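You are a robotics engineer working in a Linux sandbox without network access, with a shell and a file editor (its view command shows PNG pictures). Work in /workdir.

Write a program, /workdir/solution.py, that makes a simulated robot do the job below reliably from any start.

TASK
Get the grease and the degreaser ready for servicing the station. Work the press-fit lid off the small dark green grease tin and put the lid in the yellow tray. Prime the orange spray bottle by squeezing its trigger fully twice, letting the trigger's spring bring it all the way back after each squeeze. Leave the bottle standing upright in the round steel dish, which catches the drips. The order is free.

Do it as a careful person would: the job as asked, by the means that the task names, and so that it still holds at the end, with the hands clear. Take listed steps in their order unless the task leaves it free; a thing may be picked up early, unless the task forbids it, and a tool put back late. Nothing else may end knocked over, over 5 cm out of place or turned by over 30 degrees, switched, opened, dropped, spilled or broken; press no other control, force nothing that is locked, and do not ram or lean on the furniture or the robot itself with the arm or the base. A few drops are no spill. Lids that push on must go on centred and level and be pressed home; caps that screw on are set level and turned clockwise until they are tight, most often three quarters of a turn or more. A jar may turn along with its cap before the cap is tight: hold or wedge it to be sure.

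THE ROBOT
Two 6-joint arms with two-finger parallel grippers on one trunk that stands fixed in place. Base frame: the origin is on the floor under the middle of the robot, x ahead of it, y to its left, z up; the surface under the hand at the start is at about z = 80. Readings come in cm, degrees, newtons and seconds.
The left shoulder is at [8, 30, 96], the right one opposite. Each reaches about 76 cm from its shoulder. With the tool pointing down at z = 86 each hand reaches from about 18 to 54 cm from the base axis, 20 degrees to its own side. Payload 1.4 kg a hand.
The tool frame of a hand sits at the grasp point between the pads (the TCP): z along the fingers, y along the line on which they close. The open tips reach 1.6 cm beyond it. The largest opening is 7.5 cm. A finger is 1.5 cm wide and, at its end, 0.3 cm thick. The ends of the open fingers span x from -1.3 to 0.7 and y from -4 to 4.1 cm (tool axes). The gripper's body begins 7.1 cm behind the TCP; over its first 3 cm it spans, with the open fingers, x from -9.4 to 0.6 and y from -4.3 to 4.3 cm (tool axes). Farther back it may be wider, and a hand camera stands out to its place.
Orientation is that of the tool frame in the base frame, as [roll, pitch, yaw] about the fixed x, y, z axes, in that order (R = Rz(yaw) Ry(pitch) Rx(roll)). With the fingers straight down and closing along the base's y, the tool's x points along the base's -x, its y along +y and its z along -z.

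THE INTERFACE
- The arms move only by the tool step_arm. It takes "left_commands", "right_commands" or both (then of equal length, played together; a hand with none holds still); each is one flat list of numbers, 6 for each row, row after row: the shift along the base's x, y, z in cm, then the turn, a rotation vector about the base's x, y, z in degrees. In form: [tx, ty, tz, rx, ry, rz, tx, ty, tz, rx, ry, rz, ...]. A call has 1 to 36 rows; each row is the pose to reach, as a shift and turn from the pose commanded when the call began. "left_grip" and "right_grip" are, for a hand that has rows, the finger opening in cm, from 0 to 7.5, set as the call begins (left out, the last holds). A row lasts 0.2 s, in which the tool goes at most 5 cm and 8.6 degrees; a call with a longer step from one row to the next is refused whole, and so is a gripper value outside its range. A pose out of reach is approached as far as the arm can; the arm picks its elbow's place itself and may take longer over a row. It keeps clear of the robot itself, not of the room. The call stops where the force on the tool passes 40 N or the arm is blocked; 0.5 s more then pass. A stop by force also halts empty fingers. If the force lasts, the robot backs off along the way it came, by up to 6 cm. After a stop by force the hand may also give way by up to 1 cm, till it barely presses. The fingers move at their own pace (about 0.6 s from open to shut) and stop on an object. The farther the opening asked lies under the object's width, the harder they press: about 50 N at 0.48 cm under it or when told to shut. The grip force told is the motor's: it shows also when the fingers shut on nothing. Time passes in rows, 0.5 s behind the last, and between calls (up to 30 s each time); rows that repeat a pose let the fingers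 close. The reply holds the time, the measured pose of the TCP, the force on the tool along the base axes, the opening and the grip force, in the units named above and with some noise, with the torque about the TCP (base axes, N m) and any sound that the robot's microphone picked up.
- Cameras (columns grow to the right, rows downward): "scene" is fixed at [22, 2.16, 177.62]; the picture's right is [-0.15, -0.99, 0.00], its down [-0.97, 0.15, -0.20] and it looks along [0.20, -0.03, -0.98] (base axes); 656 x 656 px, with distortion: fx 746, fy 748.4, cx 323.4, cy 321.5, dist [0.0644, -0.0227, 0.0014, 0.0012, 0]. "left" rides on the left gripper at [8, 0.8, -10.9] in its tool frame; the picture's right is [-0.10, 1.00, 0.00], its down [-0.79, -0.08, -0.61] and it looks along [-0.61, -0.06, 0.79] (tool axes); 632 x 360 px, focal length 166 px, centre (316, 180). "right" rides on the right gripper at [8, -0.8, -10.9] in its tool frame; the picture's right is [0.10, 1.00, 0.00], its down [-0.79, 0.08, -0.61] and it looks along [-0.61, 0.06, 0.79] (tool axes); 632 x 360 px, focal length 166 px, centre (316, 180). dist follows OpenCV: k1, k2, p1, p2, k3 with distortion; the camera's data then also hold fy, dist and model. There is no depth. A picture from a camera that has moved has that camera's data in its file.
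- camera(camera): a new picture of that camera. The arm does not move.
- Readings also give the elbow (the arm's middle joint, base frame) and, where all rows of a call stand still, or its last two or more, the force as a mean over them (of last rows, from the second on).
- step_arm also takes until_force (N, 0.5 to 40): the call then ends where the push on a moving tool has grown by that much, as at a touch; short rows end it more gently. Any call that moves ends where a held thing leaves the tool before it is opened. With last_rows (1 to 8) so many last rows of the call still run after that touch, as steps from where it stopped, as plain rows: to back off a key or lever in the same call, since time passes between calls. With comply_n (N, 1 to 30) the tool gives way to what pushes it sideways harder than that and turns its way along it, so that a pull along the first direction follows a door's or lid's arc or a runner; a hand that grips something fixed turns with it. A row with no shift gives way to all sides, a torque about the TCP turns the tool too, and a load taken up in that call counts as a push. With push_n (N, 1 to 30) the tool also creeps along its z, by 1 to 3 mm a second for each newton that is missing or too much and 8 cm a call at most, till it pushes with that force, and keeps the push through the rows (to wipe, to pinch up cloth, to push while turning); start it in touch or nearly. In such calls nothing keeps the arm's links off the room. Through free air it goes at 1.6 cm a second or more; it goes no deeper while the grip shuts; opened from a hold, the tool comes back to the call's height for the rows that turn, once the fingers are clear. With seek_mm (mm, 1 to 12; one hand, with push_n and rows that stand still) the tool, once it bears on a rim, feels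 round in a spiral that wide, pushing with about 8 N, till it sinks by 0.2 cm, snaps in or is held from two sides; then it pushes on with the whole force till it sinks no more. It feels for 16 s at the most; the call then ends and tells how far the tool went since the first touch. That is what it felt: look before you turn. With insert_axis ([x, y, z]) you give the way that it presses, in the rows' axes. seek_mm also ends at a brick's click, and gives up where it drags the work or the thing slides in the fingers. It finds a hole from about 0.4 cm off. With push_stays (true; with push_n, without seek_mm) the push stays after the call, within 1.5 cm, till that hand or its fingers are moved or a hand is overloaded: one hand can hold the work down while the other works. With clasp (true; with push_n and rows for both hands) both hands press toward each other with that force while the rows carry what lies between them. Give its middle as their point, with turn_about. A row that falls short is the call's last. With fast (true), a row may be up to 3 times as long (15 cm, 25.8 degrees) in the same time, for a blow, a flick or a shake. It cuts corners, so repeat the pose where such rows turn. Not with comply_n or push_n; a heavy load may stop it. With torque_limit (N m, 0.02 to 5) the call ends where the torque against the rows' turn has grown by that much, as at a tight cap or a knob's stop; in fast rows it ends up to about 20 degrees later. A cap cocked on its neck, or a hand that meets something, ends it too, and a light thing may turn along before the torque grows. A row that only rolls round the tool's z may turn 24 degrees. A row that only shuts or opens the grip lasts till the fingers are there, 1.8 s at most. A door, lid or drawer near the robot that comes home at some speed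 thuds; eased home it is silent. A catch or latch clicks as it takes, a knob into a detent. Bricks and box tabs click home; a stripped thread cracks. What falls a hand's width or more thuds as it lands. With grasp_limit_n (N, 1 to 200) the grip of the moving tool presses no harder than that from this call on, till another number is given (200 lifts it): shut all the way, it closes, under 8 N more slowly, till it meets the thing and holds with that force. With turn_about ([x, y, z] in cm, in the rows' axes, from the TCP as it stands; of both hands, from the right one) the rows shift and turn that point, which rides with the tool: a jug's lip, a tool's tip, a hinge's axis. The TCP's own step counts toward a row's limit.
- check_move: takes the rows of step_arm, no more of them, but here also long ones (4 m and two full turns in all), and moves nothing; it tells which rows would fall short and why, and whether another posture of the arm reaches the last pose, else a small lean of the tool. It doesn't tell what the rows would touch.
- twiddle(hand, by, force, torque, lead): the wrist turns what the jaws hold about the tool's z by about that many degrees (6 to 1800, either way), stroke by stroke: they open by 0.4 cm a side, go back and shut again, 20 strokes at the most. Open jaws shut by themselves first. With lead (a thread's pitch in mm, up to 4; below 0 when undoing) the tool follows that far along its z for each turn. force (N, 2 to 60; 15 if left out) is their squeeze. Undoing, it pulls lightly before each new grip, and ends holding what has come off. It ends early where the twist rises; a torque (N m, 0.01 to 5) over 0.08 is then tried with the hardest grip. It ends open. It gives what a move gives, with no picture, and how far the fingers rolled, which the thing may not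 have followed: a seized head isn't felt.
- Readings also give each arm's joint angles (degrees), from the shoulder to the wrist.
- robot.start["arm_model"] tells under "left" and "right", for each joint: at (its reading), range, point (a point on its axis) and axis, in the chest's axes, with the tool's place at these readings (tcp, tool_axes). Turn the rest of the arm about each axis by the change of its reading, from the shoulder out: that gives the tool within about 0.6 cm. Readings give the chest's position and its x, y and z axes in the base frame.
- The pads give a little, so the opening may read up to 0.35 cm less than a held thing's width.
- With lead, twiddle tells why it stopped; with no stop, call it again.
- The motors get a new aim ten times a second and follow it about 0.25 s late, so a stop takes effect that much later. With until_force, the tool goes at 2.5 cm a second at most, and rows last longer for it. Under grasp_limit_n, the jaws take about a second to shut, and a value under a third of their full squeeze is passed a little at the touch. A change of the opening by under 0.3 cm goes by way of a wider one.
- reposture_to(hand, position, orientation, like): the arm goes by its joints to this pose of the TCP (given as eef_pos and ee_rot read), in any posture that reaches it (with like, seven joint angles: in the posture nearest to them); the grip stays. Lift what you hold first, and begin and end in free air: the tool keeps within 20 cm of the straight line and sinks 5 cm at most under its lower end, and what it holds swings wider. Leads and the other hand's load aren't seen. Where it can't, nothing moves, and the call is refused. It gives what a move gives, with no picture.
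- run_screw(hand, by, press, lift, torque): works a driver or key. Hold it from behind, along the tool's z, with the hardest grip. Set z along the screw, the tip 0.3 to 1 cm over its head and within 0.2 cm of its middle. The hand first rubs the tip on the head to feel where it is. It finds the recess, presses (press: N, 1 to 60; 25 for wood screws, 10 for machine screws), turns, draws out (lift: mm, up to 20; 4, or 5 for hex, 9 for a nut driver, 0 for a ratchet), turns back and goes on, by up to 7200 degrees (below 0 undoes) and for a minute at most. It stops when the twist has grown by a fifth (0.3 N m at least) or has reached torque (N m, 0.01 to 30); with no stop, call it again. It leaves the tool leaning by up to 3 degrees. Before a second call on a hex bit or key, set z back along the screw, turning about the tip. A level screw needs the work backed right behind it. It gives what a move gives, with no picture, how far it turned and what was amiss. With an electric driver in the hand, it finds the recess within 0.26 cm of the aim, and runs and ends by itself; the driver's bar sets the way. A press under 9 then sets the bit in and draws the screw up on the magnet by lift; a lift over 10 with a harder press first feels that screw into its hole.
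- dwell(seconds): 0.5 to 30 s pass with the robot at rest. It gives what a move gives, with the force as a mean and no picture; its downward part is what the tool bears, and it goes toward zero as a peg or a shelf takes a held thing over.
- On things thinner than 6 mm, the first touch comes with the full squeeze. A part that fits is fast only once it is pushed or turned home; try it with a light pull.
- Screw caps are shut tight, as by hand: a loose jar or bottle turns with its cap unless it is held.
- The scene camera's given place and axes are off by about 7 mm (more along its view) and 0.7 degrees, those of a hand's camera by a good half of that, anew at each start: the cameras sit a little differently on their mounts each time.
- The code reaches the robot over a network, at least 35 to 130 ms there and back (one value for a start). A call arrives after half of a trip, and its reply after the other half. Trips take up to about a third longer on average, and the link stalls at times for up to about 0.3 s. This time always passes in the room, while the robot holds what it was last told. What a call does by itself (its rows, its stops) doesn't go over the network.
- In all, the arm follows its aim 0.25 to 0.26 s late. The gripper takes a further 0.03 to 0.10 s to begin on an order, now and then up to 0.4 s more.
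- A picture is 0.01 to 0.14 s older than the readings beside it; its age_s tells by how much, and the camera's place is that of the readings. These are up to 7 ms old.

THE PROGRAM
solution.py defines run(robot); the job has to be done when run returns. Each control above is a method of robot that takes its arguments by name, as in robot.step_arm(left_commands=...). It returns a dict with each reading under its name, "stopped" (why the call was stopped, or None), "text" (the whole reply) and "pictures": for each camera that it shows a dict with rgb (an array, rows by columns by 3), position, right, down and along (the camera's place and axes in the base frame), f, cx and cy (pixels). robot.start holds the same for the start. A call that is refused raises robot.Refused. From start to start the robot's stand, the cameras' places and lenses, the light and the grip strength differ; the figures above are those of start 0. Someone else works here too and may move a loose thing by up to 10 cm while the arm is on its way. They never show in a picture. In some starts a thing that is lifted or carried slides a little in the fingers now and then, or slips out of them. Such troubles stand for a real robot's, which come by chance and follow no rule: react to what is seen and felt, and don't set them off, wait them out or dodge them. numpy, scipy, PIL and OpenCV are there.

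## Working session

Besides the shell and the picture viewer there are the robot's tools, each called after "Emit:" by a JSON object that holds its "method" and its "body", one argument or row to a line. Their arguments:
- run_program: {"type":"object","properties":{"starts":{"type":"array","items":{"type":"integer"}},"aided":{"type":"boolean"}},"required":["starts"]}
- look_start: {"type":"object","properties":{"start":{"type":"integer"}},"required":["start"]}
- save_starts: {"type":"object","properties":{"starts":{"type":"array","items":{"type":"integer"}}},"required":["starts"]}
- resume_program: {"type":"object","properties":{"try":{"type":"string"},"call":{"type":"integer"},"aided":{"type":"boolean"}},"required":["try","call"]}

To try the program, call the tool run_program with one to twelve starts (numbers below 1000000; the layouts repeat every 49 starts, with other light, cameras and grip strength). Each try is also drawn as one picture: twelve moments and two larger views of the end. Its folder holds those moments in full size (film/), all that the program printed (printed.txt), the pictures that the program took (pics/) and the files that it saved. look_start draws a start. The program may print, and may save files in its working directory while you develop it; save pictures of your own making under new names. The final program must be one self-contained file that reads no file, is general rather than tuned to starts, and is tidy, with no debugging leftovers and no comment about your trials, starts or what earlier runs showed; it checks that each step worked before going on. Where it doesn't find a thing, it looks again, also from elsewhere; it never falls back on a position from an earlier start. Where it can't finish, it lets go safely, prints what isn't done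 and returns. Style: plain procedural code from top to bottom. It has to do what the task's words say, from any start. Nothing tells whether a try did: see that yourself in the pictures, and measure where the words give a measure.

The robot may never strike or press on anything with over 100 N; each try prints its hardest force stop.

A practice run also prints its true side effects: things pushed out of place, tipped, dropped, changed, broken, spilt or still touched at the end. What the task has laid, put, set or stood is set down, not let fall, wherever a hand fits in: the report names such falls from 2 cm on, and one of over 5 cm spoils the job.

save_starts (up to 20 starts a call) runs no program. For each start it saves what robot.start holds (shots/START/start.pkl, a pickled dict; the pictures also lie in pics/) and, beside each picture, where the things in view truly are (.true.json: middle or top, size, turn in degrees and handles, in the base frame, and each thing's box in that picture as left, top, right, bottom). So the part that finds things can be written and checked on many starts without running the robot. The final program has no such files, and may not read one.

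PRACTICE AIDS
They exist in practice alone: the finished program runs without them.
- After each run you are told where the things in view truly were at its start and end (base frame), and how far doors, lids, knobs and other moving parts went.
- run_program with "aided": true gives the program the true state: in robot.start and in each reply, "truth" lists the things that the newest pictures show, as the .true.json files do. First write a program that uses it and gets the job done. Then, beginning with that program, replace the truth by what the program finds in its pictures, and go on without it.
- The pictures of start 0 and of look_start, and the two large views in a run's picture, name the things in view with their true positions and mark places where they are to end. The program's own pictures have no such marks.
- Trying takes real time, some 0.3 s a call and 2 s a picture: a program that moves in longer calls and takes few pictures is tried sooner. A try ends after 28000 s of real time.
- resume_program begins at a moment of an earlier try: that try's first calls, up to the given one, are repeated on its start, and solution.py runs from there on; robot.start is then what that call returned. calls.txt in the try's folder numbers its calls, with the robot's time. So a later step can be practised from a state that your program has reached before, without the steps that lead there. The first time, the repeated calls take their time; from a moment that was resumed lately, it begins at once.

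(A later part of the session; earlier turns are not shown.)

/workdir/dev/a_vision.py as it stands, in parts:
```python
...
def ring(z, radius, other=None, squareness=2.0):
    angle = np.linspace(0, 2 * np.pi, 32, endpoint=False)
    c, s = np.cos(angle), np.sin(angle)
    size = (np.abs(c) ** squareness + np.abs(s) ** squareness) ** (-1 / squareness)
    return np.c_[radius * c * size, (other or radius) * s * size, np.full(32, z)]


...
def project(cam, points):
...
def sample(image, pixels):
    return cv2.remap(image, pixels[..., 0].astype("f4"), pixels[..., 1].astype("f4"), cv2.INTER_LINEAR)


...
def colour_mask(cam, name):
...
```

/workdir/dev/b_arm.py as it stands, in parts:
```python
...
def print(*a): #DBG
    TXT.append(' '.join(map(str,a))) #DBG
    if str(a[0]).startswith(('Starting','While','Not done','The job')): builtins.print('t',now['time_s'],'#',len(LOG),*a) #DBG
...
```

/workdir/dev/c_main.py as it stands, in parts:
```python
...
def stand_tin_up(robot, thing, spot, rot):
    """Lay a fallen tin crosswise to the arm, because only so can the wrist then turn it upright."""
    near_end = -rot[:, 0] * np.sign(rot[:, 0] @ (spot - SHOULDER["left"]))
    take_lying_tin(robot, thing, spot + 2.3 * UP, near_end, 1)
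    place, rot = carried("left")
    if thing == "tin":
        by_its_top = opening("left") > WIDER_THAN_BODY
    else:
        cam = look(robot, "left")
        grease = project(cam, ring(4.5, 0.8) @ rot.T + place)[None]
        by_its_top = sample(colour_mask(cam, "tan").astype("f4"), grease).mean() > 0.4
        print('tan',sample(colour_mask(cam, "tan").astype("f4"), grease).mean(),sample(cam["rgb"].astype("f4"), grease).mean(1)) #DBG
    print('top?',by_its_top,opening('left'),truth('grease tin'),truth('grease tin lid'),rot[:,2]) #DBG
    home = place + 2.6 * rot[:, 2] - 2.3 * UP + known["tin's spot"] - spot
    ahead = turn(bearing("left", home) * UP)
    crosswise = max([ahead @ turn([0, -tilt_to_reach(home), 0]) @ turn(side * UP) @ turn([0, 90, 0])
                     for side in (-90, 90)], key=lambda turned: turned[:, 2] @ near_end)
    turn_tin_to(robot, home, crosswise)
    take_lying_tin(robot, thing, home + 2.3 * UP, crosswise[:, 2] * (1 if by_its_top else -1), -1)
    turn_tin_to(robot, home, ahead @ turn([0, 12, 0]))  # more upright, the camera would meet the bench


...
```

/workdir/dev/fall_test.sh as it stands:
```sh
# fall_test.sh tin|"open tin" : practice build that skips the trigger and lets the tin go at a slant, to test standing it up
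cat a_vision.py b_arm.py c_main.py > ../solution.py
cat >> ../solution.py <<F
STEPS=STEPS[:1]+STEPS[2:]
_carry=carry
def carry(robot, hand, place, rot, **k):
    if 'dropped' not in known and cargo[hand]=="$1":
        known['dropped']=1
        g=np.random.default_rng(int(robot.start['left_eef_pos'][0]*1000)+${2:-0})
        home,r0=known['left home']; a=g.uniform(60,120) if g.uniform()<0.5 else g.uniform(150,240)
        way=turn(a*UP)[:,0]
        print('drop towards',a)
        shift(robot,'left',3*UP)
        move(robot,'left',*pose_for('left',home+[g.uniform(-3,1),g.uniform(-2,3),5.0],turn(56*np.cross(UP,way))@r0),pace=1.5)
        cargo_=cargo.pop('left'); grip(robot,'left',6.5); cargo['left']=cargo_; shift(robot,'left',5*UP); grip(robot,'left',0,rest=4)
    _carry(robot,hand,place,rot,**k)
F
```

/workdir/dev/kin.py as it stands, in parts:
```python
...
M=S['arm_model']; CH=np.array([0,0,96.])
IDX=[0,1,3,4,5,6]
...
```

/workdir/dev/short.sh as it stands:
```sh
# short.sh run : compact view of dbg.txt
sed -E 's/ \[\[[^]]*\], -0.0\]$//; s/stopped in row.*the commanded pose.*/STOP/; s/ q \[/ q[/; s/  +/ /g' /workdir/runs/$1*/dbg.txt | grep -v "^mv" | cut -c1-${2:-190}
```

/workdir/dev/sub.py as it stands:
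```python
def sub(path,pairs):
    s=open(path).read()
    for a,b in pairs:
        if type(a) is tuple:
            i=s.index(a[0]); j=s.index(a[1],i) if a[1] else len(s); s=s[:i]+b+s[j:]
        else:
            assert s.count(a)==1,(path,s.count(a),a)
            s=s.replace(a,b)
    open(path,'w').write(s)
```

Emit:
{"method": "run_program", "body": {
  "starts": [0,1,2,3,4,5],
  "aided": true
}}

```text
start 0: the program ran to its end; ended at 311 s after 284 calls; force stops 0; side effects: none; picture: runs/057_start0/film.png
truly, at the start (base frame, cm): grease tin middle [48.2, 9.0, 82.5], turned -90.0 degrees; degreaser bottle trigger middle [45.2, -1.1, 98.0], turned to -0.0 degrees (shut 0.0, open 20.0); degreaser bottle middle [45.2, -4.2, 91.2], turned -90.0 degrees; parts dish top [48.0, -21.0, 81.4], turned -90.0 degrees; reject tray middle [46.0, 23.0, 80.6], turned -90.0 degrees; steel parts dish middle [48.0, -21.0, 82.1], turned -90.0 degrees; grease tin lid middle [48.2, 9.0, 84.8], turned -90.0 degrees; spare end cap middle [66.5, 28.7, 80.7], turned -90.0 degrees; wide-bore cylinder body middle [66.6, 35.5, 81.5], turned 82.0 degrees; spare end cap middle [66.5, 23.7, 80.7], turned -90.0 degrees; wide-bore cylinder body middle [66.4, 40.4, 81.5], turned -136.0 degrees; upper coils middle [71.5, 29.9, 81.7], slid to 0.0 (shut 0.0, open 0.8); upper coils middle [71.5, 27.5, 81.7], slid to 0.0 (shut 0.0, open 0.8); coil spring middle [71.5, 29.9, 80.9], turned 153.0 degrees; coil spring middle [71.5, 27.5, 80.9], turned -12.0 degrees; upper coils middle [71.2, 22.5, 81.7], slid to 0.0 (shut 0.0, open 0.8)
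truly, at the end (base frame, cm): grease tin middle [46.7, 9.8, 82.5], turned -76.0 degrees; degreaser bottle trigger middle [47.8, -18.3, 99.4], turned to -0.0 degrees (shut 0.0, open 20.0); degreaser bottle middle [47.9, -21.3, 92.6], turned -89.0 degrees; parts dish top [48.0, -21.0, 81.4], turned -90.0 degrees; grease tin lid middle [45.4, 23.8, 80.8], turned -64.0 degrees; reject tray middle [46.0, 23.0, 80.6], turned -90.0 degrees; steel parts dish middle [48.0, -21.0, 82.1], turned -90.0 degrees; wide-bore cylinder body middle [66.6, 35.5, 81.5], turned 82.0 degrees; wide-bore cylinder body middle [66.4, 40.4, 81.5], turned -136.0 degrees; spare end cap middle [66.5, 28.7, 80.7], turned -90.0 degrees; spare end cap middle [66.5, 23.7, 80.7], turned -90.0 degrees; narrow-bore cylinder body middle [71.6, 35.3, 81.5], turned -42.0 degrees
truly, parts that move: degreaser bottle trigger turns from 0 (shut) to 20 (open) degrees: -0 at the start, -0 to -0 on the way, -0 at the end; upper coils slides from 0 (shut) to 8 (open) mm: 0 at the start, 0 to 0 on the way, 0 at the end; spring feeder slide slides from 0 (shut) to 66 (open) mm: 0 at the start, 0 to 0 on the way, 0 at the end
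t 193.3 # 51 Starting a step anew: the open tin slipped out of the left hand
t 305.2 # 87 The job is done.

start 1: the program ran to its end; ended at 207 s after 184 calls; force stops 0; side effects: none; picture: runs/057_start1/film.png
truly, at the start (base frame, cm): grease tin middle [53.2, 4.0, 82.5], turned -90.0 degrees; degreaser bottle trigger middle [50.2, -6.1, 98.0], turned to -0.0 degrees (shut 0.0, open 20.0); degreaser bottle middle [50.2, -9.2, 91.2], turned -90.0 degrees; parts dish top [53.0, -26.0, 81.4], turned -90.0 degrees; steel parts dish middle [53.0, -26.0, 82.1], turned -90.0 degrees; reject tray middle [51.0, 18.0, 80.6], turned -90.0 degrees; grease tin lid middle [53.2, 4.0, 84.8], turned -90.0 degrees; wide-bore cylinder body middle [71.6, 30.5, 81.5], turned 82.0 degrees; wide-bore cylinder body middle [71.4, 35.4, 81.5], turned -136.0 degrees; spare end cap middle [71.5, 23.7, 80.7], turned -90.0 degrees; wide-bore cylinder body middle [71.5, 40.7, 81.5], turned 46.0 degrees; spare end cap middle [71.5, 18.7, 80.7], turned -90.0 degrees; wide-bore cylinder body middle [71.5, 45.3, 81.5], turned -99.0 degrees; narrow-bore cylinder body middle [76.6, 30.3, 81.5], turned -42.0 degrees; upper coils middle [76.5, 24.9, 81.7], slid to 0.0 (shut 0.0, open 0.8); narrow-bore cylinder body middle [76.5, 35.6, 81.5], turned 164.0 degrees
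truly, at the end (base frame, cm): grease tin middle [52.6, 6.9, 82.5], turned -93.0 degrees; degreaser bottle trigger middle [52.3, -22.7, 99.4], turned to -0.0 degrees (shut 0.0, open 20.0); degreaser bottle middle [52.6, -25.7, 92.6], turned -85.0 degrees; steel parts dish middle [53.0, -26.0, 82.1], turned -90.0 degrees; grease tin lid middle [51.1, 18.4, 80.8], turned -62.0 degrees; reject tray middle [51.0, 18.0, 80.6], turned -90.0 degrees; wide-bore cylinder body middle [71.4, 35.4, 81.5], turned -136.0 degrees; wide-bore cylinder body middle [71.6, 30.5, 81.5], turned 82.0 degrees; wide-bore cylinder body middle [71.5, 40.7, 81.5], turned 46.0 degrees
truly, parts that move: degreaser bottle trigger turns from 0 (shut) to 20 (open) degrees: -0 at the start, -0 to -0 on the way, -0 at the end; upper coils slides from 0 (shut) to 8 (open) mm: 0 at the start, 0 to 0 on the way, 0 at the end; spring feeder slide slides from 0 (shut) to 66 (open) mm: 0 at the start, 0 to 0 on the way, 0 at the end
t 192.0 # 49 Starting a step anew: the open tin slipped out of the left hand
t 200.0 # 64 The job is done.

start 2: the program ran to its end; ended at 238 s after 223 calls; force stops 0; side effects: none; picture: runs/057_start2/film.png
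truly, at the start (base frame, cm): grease tin middle [48.2, 4.0, 82.5], turned -90.0 degrees; degreaser bottle trigger middle [45.2, -6.1, 98.0], turned to -0.0 degrees (shut 0.0, open 20.0); degreaser bottle middle [45.2, -9.2, 91.2], turned -90.0 degrees; parts dish top [48.0, -26.0, 81.4], turned -90.0 degrees; steel parts dish middle [48.0, -26.0, 82.1], turned -90.0 degrees; reject tray middle [46.0, 18.0, 80.6], turned -90.0 degrees; grease tin lid middle [48.2, 4.0, 84.8], turned -90.0 degrees; wide-bore cylinder body middle [66.6, 30.5, 81.5], turned 82.0 degrees; wide-bore cylinder body middle [66.4, 35.4, 81.5], turned -136.0 degrees; spare end cap middle [66.5, 23.7, 80.7], turned -90.0 degrees; wide-bore cylinder body middle [66.5, 40.7, 81.5], turned 46.0 degrees; spare end cap middle [66.5, 18.7, 80.7], turned -90.0 degrees; wide-bore cylinder body middle [66.5, 45.3, 81.5], turned -99.0 degrees; narrow-bore cylinder body middle [71.6, 30.3, 81.5], turned -42.0 degrees; upper coils middle [71.5, 24.9, 81.7], slid to 0.0 (shut 0.0, open 0.8); coil spring middle [71.5, 24.9, 80.9], turned 153.0 degrees
truly, at the end (base frame, cm): grease tin middle [48.0, 3.7, 82.5], turned -124.0 degrees; degreaser bottle trigger middle [47.1, -21.9, 99.4], turned to -0.0 degrees (shut 0.0, open 20.0); degreaser bottle middle [47.3, -24.9, 92.6], turned -86.0 degrees; parts dish top [48.0, -26.0, 81.4], turned -90.0 degrees; steel parts dish middle [48.0, -26.0, 82.1], turned -90.0 degrees; grease tin lid middle [45.4, 18.1, 80.8], turned -64.0 degrees; reject tray middle [46.0, 18.0, 80.6], turned -90.0 degrees; wide-bore cylinder body middle [66.4, 35.4, 81.5], turned -136.0 degrees; wide-bore cylinder body middle [66.6, 30.5, 81.5], turned 82.0 degrees; wide-bore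 cylinder body middle [66.5, 40.7, 81.5], turned 46.0 degrees; spare end cap middle [66.5, 23.7, 80.7], turned -90.0 degrees; spare end cap middle [66.5, 18.7, 80.7], turned -90.0 degrees; narrow-bore cylinder body middle [71.5, 35.6, 81.5], turned 164.0 degrees; narrow-bore cylinder body middle [71.6, 30.3, 81.5], turned -42.0 degrees
truly, parts that move: degreaser bottle trigger turns from 0 (shut) to 20 (open) degrees: -0 at the start, -0 to -0 on the way, -0 at the end; upper coils slides from 0 (shut) to 8 (open) mm: 0 at the start, 0 to 0 on the way, 0 at the end; spring feeder slide slides from 0 (shut) to 66 (open) mm: 0 at the start, 0 to 0 on the way, 0 at the end
t 187.1 # 51 Starting a step anew: the open tin slipped out of the left hand
t 232.2 # 76 The job is done.

start 3: the program ran to its end; ended at 240 s after 141 calls; force stops 0; side effects: cleaner tipped; cleaner was dropped, not set down; picture: runs/057_start3/film.png
truly, at the start (base frame, cm): grease tin middle [58.2, 9.0, 82.5], turned -90.0 degrees; degreaser bottle trigger middle [55.2, -1.1, 98.0], turned to -0.0 degrees (shut 0.0, open 20.0); degreaser bottle middle [55.2, -4.2, 91.2], turned -90.0 degrees; parts dish top [58.0, -21.0, 81.4], turned -90.0 degrees; reject tray middle [56.0, 23.0, 80.6], turned -90.0 degrees; steel parts dish middle [58.0, -21.0, 82.1], turned -90.0 degrees; grease tin lid middle [58.2, 9.0, 84.8], turned -90.0 degrees; spare end cap middle [76.5, 28.7, 80.7], turned -90.0 degrees; wide-bore cylinder body middle [76.6, 35.5, 81.5], turned 82.0 degrees; spare end cap middle [76.5, 23.7, 80.7], turned -90.0 degrees; wide-bore cylinder body middle [76.4, 40.4, 81.5], turned -136.0 degrees; wide-bore cylinder body middle [76.5, 45.7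, 81.5], turned 46.0 degrees; upper coils middle [81.5, 29.9, 81.7], slid to 0.0 (shut 0.0, open 0.8); upper coils middle [81.5, 27.5, 81.7], slid to 0.0 (shut 0.0, open 0.8); coil spring middle [81.5, 29.9, 80.9], turned 153.0 degrees; coil spring middle [81.5, 27.5, 80.9], turned -12.0 degrees
truly, at the end (base frame, cm): grease tin middle [58.2, 9.0, 82.5], turned -90.0 degrees; degreaser bottle trigger middle [77.7, 9.4, 81.8], turned to -0.0 degrees (shut 0.0, open 20.0); degreaser bottle middle [73.4, 3.3, 82.3], turned 169.0 degrees; parts dish top [58.0, -21.0, 81.4], turned -90.0 degrees; reject tray middle [56.0, 23.0, 80.6], turned -90.0 degrees; steel parts dish middle [58.0, -21.0, 82.1], turned -90.0 degrees; grease tin lid middle [58.2, 9.0, 84.8], turned -90.0 degrees
truly, parts that move: degreaser bottle trigger turns from 0 (shut) to 20 (open) degrees: -0 at the start, -0 to -0 on the way, -0 at the end; upper coils slides from 0 (shut) to 8 (open) mm: 0 at the start, 0 to 0 on the way, 0 at the end
t 42.4 # 10 Starting a step anew: the bottle slipped out of the right hand
t 43.3 # 11 While letting go: stopped in row 1 (right hand): the held thing left the tool; the commanded pose is now the measured one
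t 73.2 # 16 Starting a step anew: the bottle was not found
t 94.4 # 22 Starting a step anew: the bottle was not found
t 115.5 # 28 Starting a step anew: the bottle was not found
t 135.7 # 34 Starting a step anew: the bottle was not found
t 156.7 # 40 Starting a step anew: the bottle was not found
t 177.2 # 46 Starting a step anew: the bottle was not found
t 197.7 # 52 Starting a step anew: the bottle was not found
t 218.9 # 58 Starting a step anew: the bottle was not found
t 240.1 # 64 Starting a step anew: the bottle was not found
t 240.1 # 65 Not done: stand the bottle in the dish; take the lid off the tin; put the lid in the tray; leave the tin standing in its place

start 4: the program ran to its end; ended at 290 s after 265 calls; force stops 0; side effects: none; picture: runs/057_start4/film.png
truly, at the start (base frame, cm): grease tin middle [53.2, 14.0, 82.5], turned -90.0 degrees; degreaser bottle trigger middle [50.2, 3.9, 98.0], turned to -0.0 degrees (shut 0.0, open 20.0); degreaser bottle middle [50.2, 0.8, 91.2], turned -90.0 degrees; parts dish top [53.0, -16.0, 81.4], turned -90.0 degrees; reject tray middle [51.0, 28.0, 80.6], turned -90.0 degrees; steel parts dish middle [53.0, -16.0, 82.1], turned -90.0 degrees; grease tin lid middle [53.2, 14.0, 84.8], turned -90.0 degrees; spare end cap middle [71.5, 28.7, 80.7], turned -90.0 degrees; wide-bore cylinder body middle [71.4, 45.4, 81.5], turned -136.0 degrees; tray of spare parts middle [76.5, 31.2, 80.6], turned -90.0 degrees; wide-bore cylinder body middle [71.5, 50.7, 81.5], turned 46.0 degrees; tray of empty bodies middle [76.5, 48.0, 80.6], turned -90.0 degrees; wide plastic piston middle [81.4, 33.7, 81.2], turned -90.0 degrees; narrow-bore cylinder body middle [76.7, 50.5, 81.5], turned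 -116.0 degrees; wide-bore cylinder body middle [81.4, 40.5, 81.5], turned -115.0 degrees
truly, at the end (base frame, cm): grease tin middle [53.8, 13.8, 82.5], turned -99.0 degrees; degreaser bottle trigger middle [52.2, -13.8, 99.4], turned to -0.0 degrees (shut 0.0, open 20.0); degreaser bottle middle [52.2, -16.9, 92.6], turned -89.0 degrees; parts dish top [53.0, -16.0, 81.4], turned -90.0 degrees; grease tin lid middle [51.1, 27.7, 80.8], turned -61.0 degrees; reject tray middle [51.0, 27.8, 80.6], turned -90.0 degrees; steel parts dish middle [53.0, -16.0, 82.1], turned -90.0 degrees; spare end cap middle [71.5, 33.7, 80.7], turned -90.0 degrees
truly, parts that move: degreaser bottle trigger turns from 0 (shut) to 20 (open) degrees: -0 at the start, -0 to -0 on the way, -0 at the end; upper coils slides from 0 (shut) to 8 (open) mm: 0 at the start, 0 to 0 on the way, 0 at the end; spring feeder slide slides from 0 (shut) to 66 (open) mm: 0 at the start, 0 to 0 on the way, 0 at the end
t 204.2 # 49 Starting a step anew: the open tin slipped out of the left hand
t 284.2 # 83 The job is done.

start 5: the program ran to its end; ended at 478 s after 435 calls; force stops 0; side effects: grease tin tipped; grease tin was pushed out of place; picture: runs/057_start5/film.png
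truly, at the start (base frame, cm): grease tin middle [53.2, 9.0, 82.5], turned -90.0 degrees; degreaser bottle trigger middle [50.2, -1.1, 98.0], turned to -0.0 degrees (shut 0.0, open 20.0); degreaser bottle middle [50.2, -4.2, 91.2], turned -90.0 degrees; parts dish top [53.0, -21.0, 81.4], turned -90.0 degrees; reject tray middle [51.0, 23.0, 80.6], turned -90.0 degrees; steel parts dish middle [53.0, -21.0, 82.1], turned -90.0 degrees; grease tin lid middle [53.2, 9.0, 84.8], turned -90.0 degrees; spare end cap middle [71.5, 28.7, 80.7], turned -90.0 degrees; wide-bore cylinder body middle [71.6, 35.5, 81.5], turned 82.0 degrees; spare end cap middle [71.5, 23.7, 80.7], turned -90.0 degrees; wide-bore cylinder body middle [71.4, 40.4, 81.5], turned -136.0 degrees; wide-bore cylinder body middle [71.5, 45.7, 81.5], turned 46.0 degrees; upper coils middle [76.5, 29.9, 81.7], slid to 0.0 (shut 0.0, open 0.8); upper coils middle [76.5, 27.5, 81.7], slid to 0.0 (shut 0.0, open 0.8); coil spring middle [76.5, 29.9, 80.9], turned 153.0 degrees; coil spring middle [76.5, 27.5, 80.9], turned -12.0 degrees
truly, at the end (base frame, cm): grease tin middle [53.7, 8.6, 82.5], turned -159.0 degrees; degreaser bottle trigger middle [52.6, -18.5, 99.4], turned to -0.0 degrees (shut 0.0, open 20.0); degreaser bottle middle [52.6, -21.6, 92.6], turned -90.0 degrees; reject tray middle [51.0, 23.0, 80.6], turned -90.0 degrees; grease tin lid middle [52.6, 23.0, 80.8], turned -58.0 degrees; steel parts dish middle [53.0, -21.0, 82.1], turned -90.0 degrees; wide-bore cylinder body middle [71.6, 35.5, 81.5], turned 82.0 degrees; wide-bore cylinder body middle [71.4, 40.4, 81.5], turned -136.0 degrees; spare end cap middle [71.5, 28.7, 80.7], turned -90.0 degrees
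truly, parts that move: degreaser bottle trigger turns from 0 (shut) to 20 (open) degrees: -0 at the start, -0 to -0 on the way, -0 at the end; upper coils slides from 0 (shut) to 8 (open) mm: 0 at the start, 0 to 0 on the way, 0 at the end; spring feeder slide slides from 0 (shut) to 66 (open) mm: 0 at the start, 0 to 0 on the way, 0 at the end
t 173.8 # 45 Starting a step anew: the open tin slipped out of the left hand
t 285.9 # 67 Starting a step anew: the open tin was not found
t 308.8 # 80 Starting a step anew: the open tin was not found
t 320.3 # 86 Starting a step anew: the open tin was not found
t 331.4 # 92 Starting a step anew: the open tin was not found
t 343.0 # 98 Starting a step anew: the open tin was not found
t 350.6 # 104 Starting a step anew: the left camera did not find the open tin where it was expected
t 374.8 # 112 Starting a step anew: the open tin was not found
t 385.8 # 118 Starting a step anew: the open tin was not found
t 397.1 # 124 Starting a step anew: the open tin was not found
t 408.5 # 130 Starting a step anew: the open tin was not found
t 419.5 # 136 Starting a step anew: the open tin was not found
t 430.8 # 142 Starting a step anew: the open tin was not found
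t 442.7 # 148 Starting a step anew: the open tin was not found
t 454.7 # 154 Starting a step anew: the open tin was not found
t 466.1 # 160 Starting a step anew: the open tin was not found
t 477.8 # 166 Starting a step anew: the open tin was not found
t 477.8 # 167 Not done: put the lid in the tray; leave the tin standing in its place
```

```bash
cd /workdir/dev; for s in 0 1 2 4 5; do echo == $s; sh short.sh 057_start$s 200 | grep -E "drop tow|fallen|top\?|^tan|Starting|tin down" | head -12; done; echo; sh short.sh 057_start3 230 | sed -n '1,/bottle was not found/p'; grep "^mv" /workdir/runs/057_start3/dbg.txt | sed -n '14,30p' | cut -c1-220
```

```text
== 0
drop towards 88.6354959224208
Starting a step anew: the open tin slipped out of the left hand
find#52 fallen tin 1.00 [48.03 2.14 80. ] 126 0.43 [45.86 23.03 80. ] 41 [[48.4, 3.9, 82.2], -144.0, 90]
tan 0.0 [[37.23 47.1 37.56]]
top? False 4.32 [[48.3, 3.8, 82.2], -142.0, 90] [[45.4, 23.8, 80.8], -64.0, 0] [-0.61 0.79 0.09]
tin down l t 234.0 p [48.97, 11.86, 82.63] F [0.2, 0.0, 2.2] w 4.32 38.9 q[18, 34, 98, 30, 63, -98] 
tin down l t 296.4 p [47.78, 9.84, 84.54] F [-1.5, 1.7, -1.3] w 4.38 39.0 q[26, 23, 133, -35, 89, 1] 
== 1
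drop towards 92.1526355040335
Starting a step anew: the open tin slipped out of the left hand
== 2
drop towards 92.1526355040335
Starting a step anew: the open tin slipped out of the left hand
tin down l t 222.3 p [48.13, 4.07, 84.0] F [0.0, -0.9, 1.1] w 4.37 35.0 q[32, 48, 67, 47, 91, 1] 
== 4
drop towards 106.47690567955878
Starting a step anew: the open tin slipped out of the left hand
tin down l t 240.6 p [45.86, 15.2, 83.93] F [-2.3, -0.5, 1.3] w 4.37 33.4 q[20, 29, 101, 28, 88, -3] 
tin down l t 274.8 p [53.92, 13.83, 84.1] F [-7.7, 1.8, 0.3] w 4.36 38.3 q[18, 49, 66, 46, 88, -3] 
== 5
drop towards 119.73024747625101
Starting a step anew: the open tin slipped out of the left hand
find#46 fallen tin 0.43 [50.96 20.73 80. ] 25 0.99 [47.61 9.92 80. ] 118 [[47.4, 11.5, 82.2], -151.0, 90]
tan 0.14868164 [[83.88 72.82 47.06]]
top? False 4.44 [[47.5, 11.5, 82.2], -151.0, 90] [[52.6, 23.0, 80.8], -58.0, 0] [-0.49 0.87 -0.07]
tin down l t 213.6 p [54.15, 10.79, 83.5] F [-5.4, 0.7, 1.6] w 4.44 40.0 q[18, 42, 84, 34, 64, -95] 
tin down l t 265.6 p [53.16, 8.51, 86.25] F [0.7, -0.4, 2.6] w 4.35 39.1 q[24, 29, 117, -26, 88, -1] 
Starting a step anew: the open tin was not found
find#68 fallen tin 0.64 [54.14 6.83 80. ] 2 0.43 [50.96 20.73 80. ] 25 [[53.7, 8.6, 82.5], -159.0, 180]
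find#75 fallen tin 0.65 [54.23 6.62 80. ] 23 0.43 [50.96 20.73 80. ] 25 [[53.7, 8.6, 82.5], -159.0, 180]
Starting a step anew: the open tin was not found
find#81 fallen tin 0.64 [54.14 6.84 80. ] -2 0.43 [50.96 20.73 80. ] 25 [[53.7, 8.6, 82.5], -159.0, 180]

calib left [-0.08 0.24 0.05] 0.94
calib right [-0.7 0.11 0.74] 0.96
find#0 dish 0.80 [ 57.25 -20. 80. ] 0.0 [[58.0, -21.0, 82.1], -90.0, 0]
find#1 bottle 0.31 [53.23 24.69 80. ] 187 0.95 [54.3 -4.19 80. ] 90 [[55.2, -4.2, 91.2], -90.0, 0]
find#2 bottle 0.33 [53.3 24.17 80. ] -8 0.97 [54.23 -4.19 80. ] 88 [[55.2, -4.2, 91.2], -90.0, 0]
see#3 t 14.2 r bottle [55.08 -5.28 80.98] [-2.37 1.28] 88 | 0.85 d 1.7 tip [ 0.32 10.18 15.39] w 4.2 [[55.2, -4.2, 91.2], -90.0, 0]
see#4 t 20.9 r bottle [54.95 -5.42 80.94] [-1.19 1.39] 88 | 0.80 d 0.2 tip [ 0.25 3.31 14.96] w 4.2 [[55.2, -4.2, 91.2], -90.0, 0]
see#5 t 24.9 r bottle [54.92 -5.4 80.98] [-0.89 1.44] 88 | 0.77 d 0.1 tip [ 0.08 1.53 14.49] w 4.2 [[55.2, -4.2, 91.2], -90.0, 0]
see#6 t 28.9 r bottle [54.94 -5.41 80.99] [-0.95 1.49] 88 | 0.76 d 0.0 tip [ 0.12 1.41 14.79] w 4.2 [[55.2, -4.2, 91.2], -90.0, 0]
see#7 t 31.6 r bottle [54.79 -5.44 80.94] [0.24 1.6 ] 88 | 0.76 d 0.2 tip [ 0.09 0.3 14.92] w 4.2 [[55.2, -4.2, 91.2], -90.0, 0]
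see#8 t 33.7 r bottle [54.8 -5.45 80.89] [-0.18 1.65] 88 | 0.70 d 0.1 tip [ 0.17 -0.99 14.68] w 4.2 [[55.2, -4.2, 91.2], -90.0, 0]
grip r t 36.4 p [54.24, -4.88, 95.73] F [-2.8, -1.8, 1.0] w 3.2 40.5 q[39, 29, 116, -49, 131, 3] 
see#9 t 36.4 r bottle [54.77 -5.33 80.92] [-0.11 1.54] 88 | 0.75 d 0.2 tip [ 0.03 -1.09 14.68] w 3.2 [[55.2, -4.1, 91.2], -90.0, 0]
note r t 42.4 p [54.81, -4.61, 105.72] F [-1.1, -0.6, -0.9] w 0.03 19.6 q[39, 20, 107, -35, 131, 2] STOP
Starting a step anew: the bottle slipped out of the right hand
 l t 42.4 p [31.28, 34.09, 99.01] F [0.2, 0.0, -0.9] w 7.48 0.1 q[-10, -17, 118, 55, 86, -9] STOP
 r t 42.4 p [54.81, -4.61, 105.72] F [-1.1, -0.6, -0.9] w 0.03 19.6 q[39, 20, 107, -35, 131, 2] STOP
('degreaser bottle', [[73.4, 3.3, 82.3], 169.0, 95]) ('grease tin', [[58.2, 9.0, 82.5], -90.0, 0]) ('grease tin lid', [[58.2, 9.0, 84.8], -90.0, 0])
note r t 43.3 p [54.81, -4.62, 105.64] F [-1.1, -2.0, -0.4] w 0.03 19.5 q[39, 20, 107, -35, 130, 2] STOP
While letting go: STOP
find#11 dish 0.79 [ 57.25 -20. 80. ] 0.0 [[58.0, -21.0, 82.1], -90.0, 0]
find#12 bottle 0.39 [68.24 2.51 80. ] 186 0.41 [49.08 17.12 80. ] 176 [[73.4, 3.3, 82.3], 169.0, 95]
find#13 bottle 0.40 [68.24 2.41 80. ] 186 0.46 [49.04 17.19 80. ] 178 [[73.4, 3.3, 82.3], 169.0, 95]
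find#14 bottle 0.14 [64.41 4.83 80. ] 180 [[73.4, 3.3, 82.3], 169.0, 95]
find#15 bottle [[73.4, 3.3, 82.3], 169.0, 95]
Starting a step anew: the bottle was not found
mv r 30.6 n 2 by [ 1.27 -0.07  0.  ] [ 0.1 -0.1 -0.1] lag [ 0.2  0.1 -0.4 -0.4  0.4  0.2] p [52.89 -4.89 97.07] q [40.1, 26.1, 118.7, -50.0, 132.2, 2.6] w 4.2
mv r 31.6 n 2 by [ 0.07  0.02 -1.19] [-0.7  1.2  0.2] lag [ 0.2  0.1 -0.5 -0.3  0.5 -0.1] p [52.96 -4.87 95.98] q [40.0, 27.2, 118.7, -49.6, 131.7, 2.7] w 4.2
mv r 33.7 n 3 by [ 1.25 -0.03 -0.23] [ 0.1  0.1 -0.3] lag [ 0.2 -0.  -0.4 -0.2  0.4 -0.1] p [54.16 -4.82 95.7 ] q [39.0, 29.3, 115.9, -48.7, 131.0, 2.9] w 4.2
mv r 36.4 n 1 by [0. 0. 0.] [0 0 0] lag [ 0.2  0.1 -0.5 -0.3  0.4  0. ] p [54.24 -4.88 95.73] q [38.9, 29.3, 115.9, -48.7, 131.0, 2.9] w 3.2
mv r 38.1 n 2 by [-0.05 -0.09  1.56] [ 0.1 -0.8  0. ] lag [ 0.1 -0.1  1.  -0.2 -0.6  0.1] p [54.26 -4.86 95.85] q [38.9, 29.1, 115.6, -48.0, 130.9, 2.9] w 3.2
mv r 39.4 n 3 by [-0.07 -0.11  2.94] [ 0.2 -0.9  0. ] lag [ 0.6  0.1  3.6  2.7 -4.5 -0.5] p [53.66 -5.15 96.14] q [39.0, 26.4, 115.3, -41.3, 130.5, 2.5] w 3.2
mv r 42.4 n 6 by [0.53 0.18 7.65] [ 2.9 -3.9 -0.5] lag [0. 0. 0. 0. 0. 0.] p [ 54.81  -4.61 105.72] q [38.7, 19.7, 107.4, -34.8, 130.6, 1.6] w 0.03
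mv r 43.3 n 1 by [-0.6   0.02  0.02] [0. 0. 0.] lag [0. 0. 0. 0. 0. 0.] p [ 54.81  -4.62 105.64] q [38.7, 19.7, 107.4, -34.8, 130.5, 1.6] w 0.03
mv r 44.1 n 1 by [-0.6   0.02  0.02] [0. 0. 0.] lag [-0.3 -0.1  0.4  0.3 -0.4 -0.1] p [ 54.49  -4.54 105.23] q [39.0, 19.6, 108.2, -34.9, 130.8, 1.6] w 0.03
mv r 45.0 n 1 by [-0.98 -0.04  0.45] [ 0.3 -0.4 -0.1] lag [-0.3 -0.1  0.3  0.3 -0.2  0.1] p [ 53.5   -4.57 105.76] q [40.0, 17.7, 110.0, -35.5, 132.1, 1.6] w 0.03
mv r 45.8 n 1 by [-0.79  0.02 -0.05] [-0.   0.2  0.2] lag [-0.2 -0.1  0.3  0.4 -0.3 -0. ] p [ 52.68  -4.52 105.71] q [40.7, 16.4, 111.6, -35.5, 132.5, 1.7] w 0.03
mv r 46.6 n 1 by [-0.87 -0.    0.02] [ 0.1 -0.1 -0.1] lag [-0.2 -0.2  0.4  0.7 -0.5 -0.2] p [ 51.77  -4.45 105.63] q [41.6, 15.1, 113.3, -35.7, 133.3, 1.7] w 0.03
mv r 47.5 n 1 by [-0.96 -0.04  0.14] [ 0.2 -0.2 -0.2] lag [-0.2 -0.2  0.4  0.6 -0.4 -0.1] p [ 50.78  -4.5  105.86] q [42.7, 13.6, 115.0, -36.3, 134.7, 1.8] w 0.03
mv r 48.7 n 3 by [-4.96  0.18  0.06] [-0.1  0.1  0.1] lag [-0.2 -0.1  0.3  0.7 -0.2 -0. ] p [ 45.88  -4.38 105.94] q [48.2, 6.7, 123.2, -37.4, 140.2, 2.0] w 0.03
mv r 50.1 n 4 by [-12.88  -3.     0.  ] [0. 0. 0.] lag [-0.1 -0.2 -0.3 -0.3  0.1 -0.2] p [ 32.93  -7.24 106.55] q [65.8, -16.0, 142.2, -32.6, 157.5, 4.3] w 0.03
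mv r 52.4 n 8 by [  0.07 -26.76  -6.55] [-0.9  8.7  1.9] lag [ 0.1 -0.1 -0.2 -0.2  0.1 -0.4] p [ 32.72 -34.09  99.97] q [-20.5, -59.0, 165.1, -5.5, 69.6, -3.9] w 0.03
mv l 62.8 n 6 by [ -1.28 -20.09   4.98] [  1.7  15.  -15.1] lag [-0.2 -0.3  0.1 -0.1  0.2  0.1] p [ 29.9   14.21 103.9 ] q [32.5, 4.7, 85.2, 80.2, 92.9, 17.1] w 7.48
```

View /workdir/runs/057_start3/film.png

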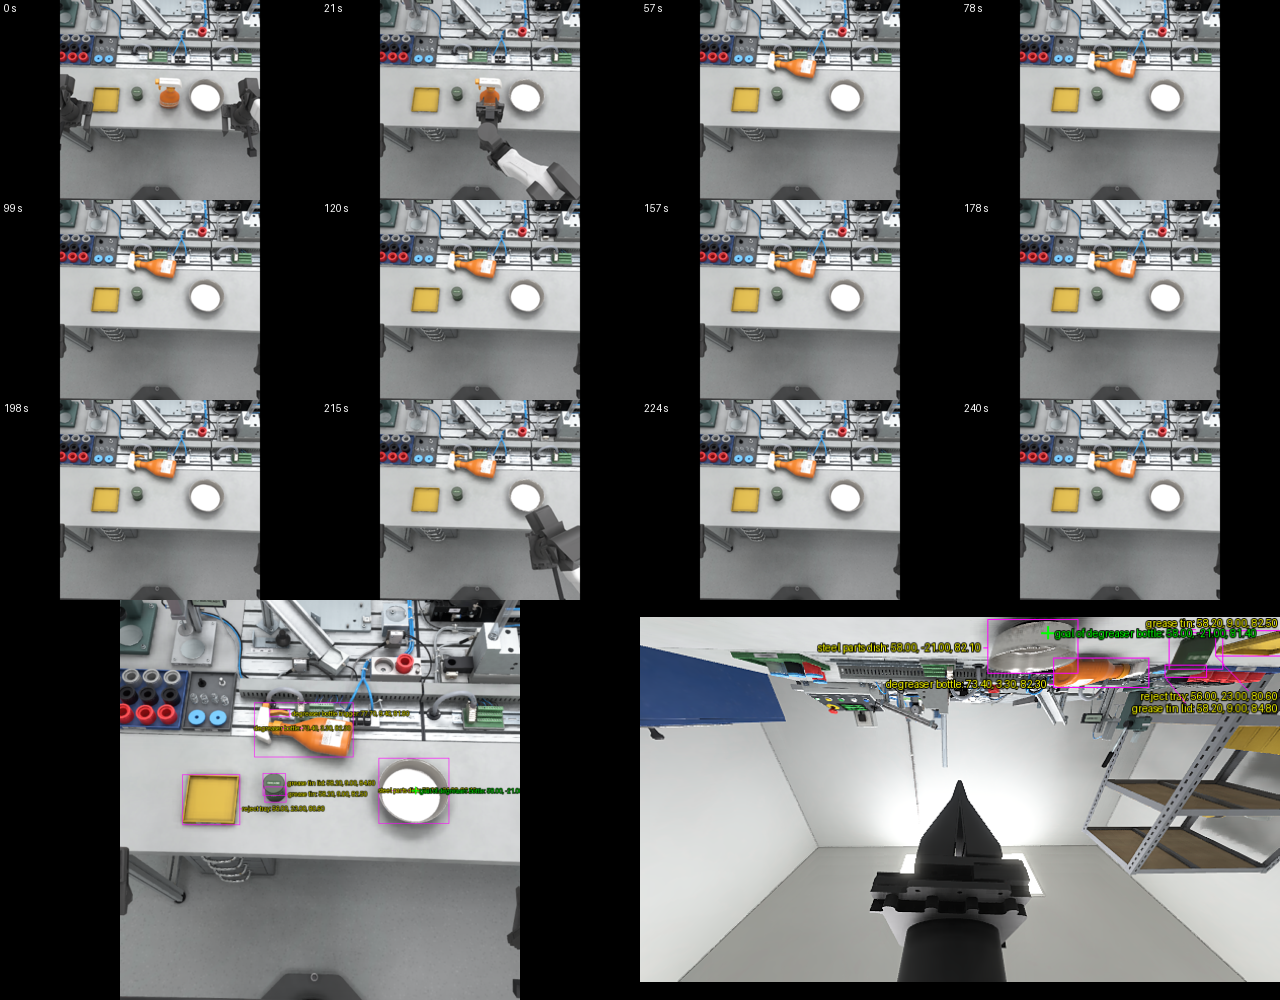

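```bash
cd /workdir/dev; head -c 1500 x_lift.py; echo ------; head -c 1200 x_low.py; echo ------; head -c 1000 x_drop.py; echo -----; grep -n "slipped\|^grip\|^note\|degreaser bottle'" /workdir/runs/024_start11/dbg.txt | head -8 | cut -c1-260; ls /workdir/runs | cut -c1-3 | uniq -c | tr '\n' ' '; python - <<'EOF'
from kin import *
for s in M: print(s,[np.round(M[s]['range'][i]).tolist() for i in IDX])
EOF
```

```text
def body(robot,place,rot):
    L=pickle.load(open('/workdir/dev/tmp.pkl','rb')) if 0 else None
    p0,r0=np.array(P0),np.array(R0)
    note_hold('right','bottle',place,rot)
    try:
        for height in (1.5, 3):
            move(robot, "right", *pose_for("right", p0 + height * UP, r0), pace=1)
        carry(robot, "right", p0 + CARRY_HEIGHT * UP, r0, within=0.5, pace=1)
        carry(robot, "right", p0 + CARRY_HEIGHT * UP+[3,-17,0], r0, within=0.5)
        move(robot, "right", *pose_for("right", p0 + 3.9 * UP+[3,-17,0], r0), pace=0.8)
        carry(robot, "right", p0 + 2.4 * UP+[3,-17,0], r0, within=0.3, pace=0.5)
    finally:
        for t in TXT: builtins.print(t[:200])
P0=[49.68474402848738, -4.050263917665509, 81.36033551679888]
R0=[[-0.2437205695809051, -0.9691613749841161, 0.036421328944114324], [0.9690830491880417, -0.24484598411029715, -0.030471098461773895], [0.03844902781041573, 0.027868859035783605, 0.998871863131842]]
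------
def body(robot,place,rot):
    known['dish']=survey(robot,'dish')[0]
    spot,_=survey(robot,'tin')
    move(robot, "right", [30, -14, 98], facing(45, 70))
    rot=turn((bearing('right',spot)-90)*UP); place=spot
    for tau in (55,65):
        settle(robot,'right',*can_grasp(place,rot,(90,tau,5,-3),3),within=.5)
        place,rot=see(robot,'right','tin',place,rot,half=3.5,lean=5)
        for h in np.arange(3.6,-0.5,-0.5)+(tau-55)*.26:
            p,R=can_grasp(place,rot,(90,tau,0,0)); p=p+h*rot[:,2]-4.5*rot[:,1]
            if h>3.5+(tau-55)*.26: settle(robot,'right',p,R,within=.2); goal=p
            else: shift(robot,'right',p-goal,pace=.25,rest=2); goal=p
            a,b=see(robot,'right','tin',place,rot)
            H,T=pose('right'); cam=H+T@mounts['right']['position']
            builtins.print(tau,'cmd %.1f'%h,'tip %.2f'%((H+1.6*T[:,2]-a)@b[:,2]),'lens %.2f'%((cam-a)@b[:,2]),'tau %.1f'%np.degrees(np.arccos(-T[:,2]@b[:,2])),'read tip %.2f lens %.2f tau %.1f'%((H+1.6*T[:,2])[2]-80,cam[2]-80,np.degrees(np.arccos(-T[2,2]))),now['right_force'])
        shift(robot,'right',[0,0,6])
    dump()
------
def body(robot,place,rot):
    dish=known['dish']=survey(robot,'dish')[0]
    try:
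      for extra,lean in ((0,0),(1,0),(0,5),(1.5,4),(3,0),(3,4)):
        spot,_=survey(robot,'tin')
        heading = (bearing("left", spot) + bearing("right", spot) - 90) / 2
        pick_up(robot,'tin',spot,heading)
        known.setdefault('h0',known['left home'])
        p,r=meeting_pose(known['h0'][0],known['left home'][1],dish)
        carry(robot,'left',p+extra*UP,r@turn([-lean,0,0]),pace=1)
        a=truth('grease tin')
        try: release(robot,'left',4.95)
        except Trouble: pass
        robot.dwell(seconds=2); look(robot,'left')
        builtins.print(extra,lean,a,'->',truth('grease tin'))
        grip(robot,'left',7); withdraw(robot,'left',6); park(robot,'left')
    finally: dump(robot)
-----
11:grip       r t 32.2 p [49.8, -4.79, 96.55] F [-1.8, -0.1, -0.4] w 3.26 32.5 q [40, 23, 131, -65, 125, 2]  
13:note       r t 39.8 p [48.88, -5.02, 99.24] F [-0.6, -0.4, -2.1] w 3.26 32.8 q [40, 13, 128, -44, 122, 2] stopped in row 1 (right hand): the arm was blocked; the commanded pose is now the measured one ['stops so far: 1', 'stopped in row 1 (right hand): the 
17:('degreaser bottle', [[49.0, -4.7, 93.8], -86.0, 9]) ('grease tin', [[53.2, 9.0, 82.5], -90.0, 0]) ('grease tin lid', [[53.2, 9.0, 84.8], -90.0, 0])
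18:note       r t 42.0 p [49.99, -3.99, 102.5] F [-1.7, -1.8, 1.7] w 0.0 18.3 q [41, 18, 129, -67, 123, 2] stopped in row 2 (right hand): the held thing left the tool; the commanded pose is now the measured one ['stops so far: 1', 'stopped in row 2 (right hand
19:While letting go: the bottle slipped out of the right hand
20:note       r t 42.7 p [49.99, -4.03, 102.46] F [-1.2, -0.5, -0.2] w 0.0 18.2 q [41, 18, 130, -67, 123, 2] stopped in row 1 (right hand): the held thing left the tool; the commanded pose is now the measured one ['stops so far: 1', 'stopped in row 1 (right ha
30:('degreaser bottle', [[61.0, 2.0, 82.3], -46.0, 92]) ('grease tin', [[53.2, 9.0, 82.5], -90.0, 0]) ('grease tin lid', [[53.2, 9.0, 84.8], -90.0, 0])
39:('degreaser bottle', [[61.0, 2.0, 82.3], -46.0, 92]) ('grease tin', [[53.2, 9.0, 82.5], -90.0, 0]) ('grease tin lid', [[53.2, 9.0, 84.8], -90.0, 0])
      1 003       1 004       1 005       1 006       1 007       1 008       1 009       1 010       1 011       1 012       6 013       1 014       1 015       1 016       1 017       8 018       1 019       8 020       1 021       1 022       1 023       8 024       1 025       1 026       1 027       1 028       1 029       1 030       1 031       1 032       1 033       1 034       1 035       1 036       6 037       6 038       6 039       8 040       2 041       6 042      10 043      10 044       6 045       6 046       8 047       6 048      12 049       2 050       1 051       1 052       1 053       1 054       1 055       6 056       6 057 left [[-148.0, 173.0], [-88.0, 118.0], [2.0, 175.0], [-88.0, 88.0], [2.0, 178.0], [-118.0, 118.0]]
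right [[-148.0, 173.0], [-88.0, 118.0], [2.0, 175.0], [-88.0, 88.0], [2.0, 178.0], [-118.0, 118.0]]
```

```bash
cd /workdir/dev; for r in 001 002 003 004 005 006 007 008 009 010; do d=$(ls -d /workdir/runs/${r}_* | head -1); echo "== $d $(wc -l < $d/solution.py)"; grep -v "^ *$" $d/solution.py | tail -22 | grep -E "ori|facing|grip|tilt" | head -5 | cut -c1-170; done
```

```text
==  
==  
== /workdir/runs/003_start0 59
    go(robot,'right',[36,-20,100],ori(0,90)); show('right')
    go(robot,'right',[36,-3,97.5],ori(0,90)); show('right')
    go(robot,'right',[36,-3,97.5],ori(0,90)); show('right')
    go(robot,'right',[40,-3,97.5],ori(0,90)); show('right')
    go(robot,'right',[36,-3,104],ori(0,70)); show('right')
== /workdir/runs/004_start0 375
    grip(robot,'right',4.75); show('right','open'); B,Rb=held('')
    settle(robot,'right',*bottle_grasp(B,Rb,1.52,16.3,3),grip=7.5); show('right')
        grip(robot,'right',0,f,rest=5); show('right',str(f)); see_bottle(robot,B,Rb)
    grip(robot,'right',7.5,rest=5); show('right','open'); see_bottle(robot,B,Rb)
    grip(robot,'right',0,30,rest=7); show('right',str(f)); see_bottle(robot,B,Rb)
== /workdir/runs/005_start0 375
    move(robot,'right',[36,-16,98],facing(60,65))
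    grip(robot,'right',0,200,rest=6); show('right','grip'); show('left')
    grip(robot,'left',0,200,rest=2); show('left')
== /workdir/runs/006_start0 530
    grip(robot, "left", 6.5, rest=1)
        move(robot, "right", [33, -34, 99], facing(0, 15))
== /workdir/runs/007_start0 540
        move(robot, "right", [33, -34, 99], facing(0, 15))
== /workdir/runs/008_start0 552
    grip(robot, "left", 6.5, rest=1)
        move(robot, "right", [33, -34, 99], facing(0, 15))
== /workdir/runs/009_start0 577
        settle(robot,'right',*tp(1.5,h,-3.5),grip=7.5); place,rot=see_bottle(robot,place,rot)
            if abs(t[0]['yaw']-t0[0]['yaw'])>=2 or t[0]['tilt']>=1: break
== /workdir/runs/010_start0 621
    grip(robot, "left", 5.6, rest=1)
    grip(robot,'right',6.8,rest=1)
    move(robot, "right", [33,-12,99], facing(30,50))ls: cannot access '/workdir/runs/001_*': No such file or directory
bash: /solution.py: No such file or directory
grep: /solution.py: No such file or directory
ls: cannot access '/workdir/runs/002_*': No such file or directory
bash: /solution.py: No such file or directory
grep: /solution.py: No such file or directory
```

```bash
cd /workdir/dev; python - <<'EOF'
from sub import sub
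sub('c_main.py',[
('''        grease = project(cam, ring(4.5, 0.8) @ rot.T + place)[None]
        by_its_top = sample(colour_mask(cam, "tan").astype("f4"), grease).mean() > 0.4
        print('tan',sample(colour_mask(cam, "tan").astype("f4"), grease).mean(),sample(cam["rgb"].astype("f4"), grease).mean(1)) #DBG
''','''        red, green, _ = sample(cam["rgb"], project(cam, ring(4.5, 0.8) @ rot.T + place)[None]).mean((0, 1))
        by_its_top = red > green  # the grease is tan
        print('tan',red,green,red/green) #DBG
'''),
])
EOF
sed -i 's/turn(56\*np/turn(64*np/' fall_test.sh; sh fall_test.sh "open tin" 2
```

```text
(no output)
```

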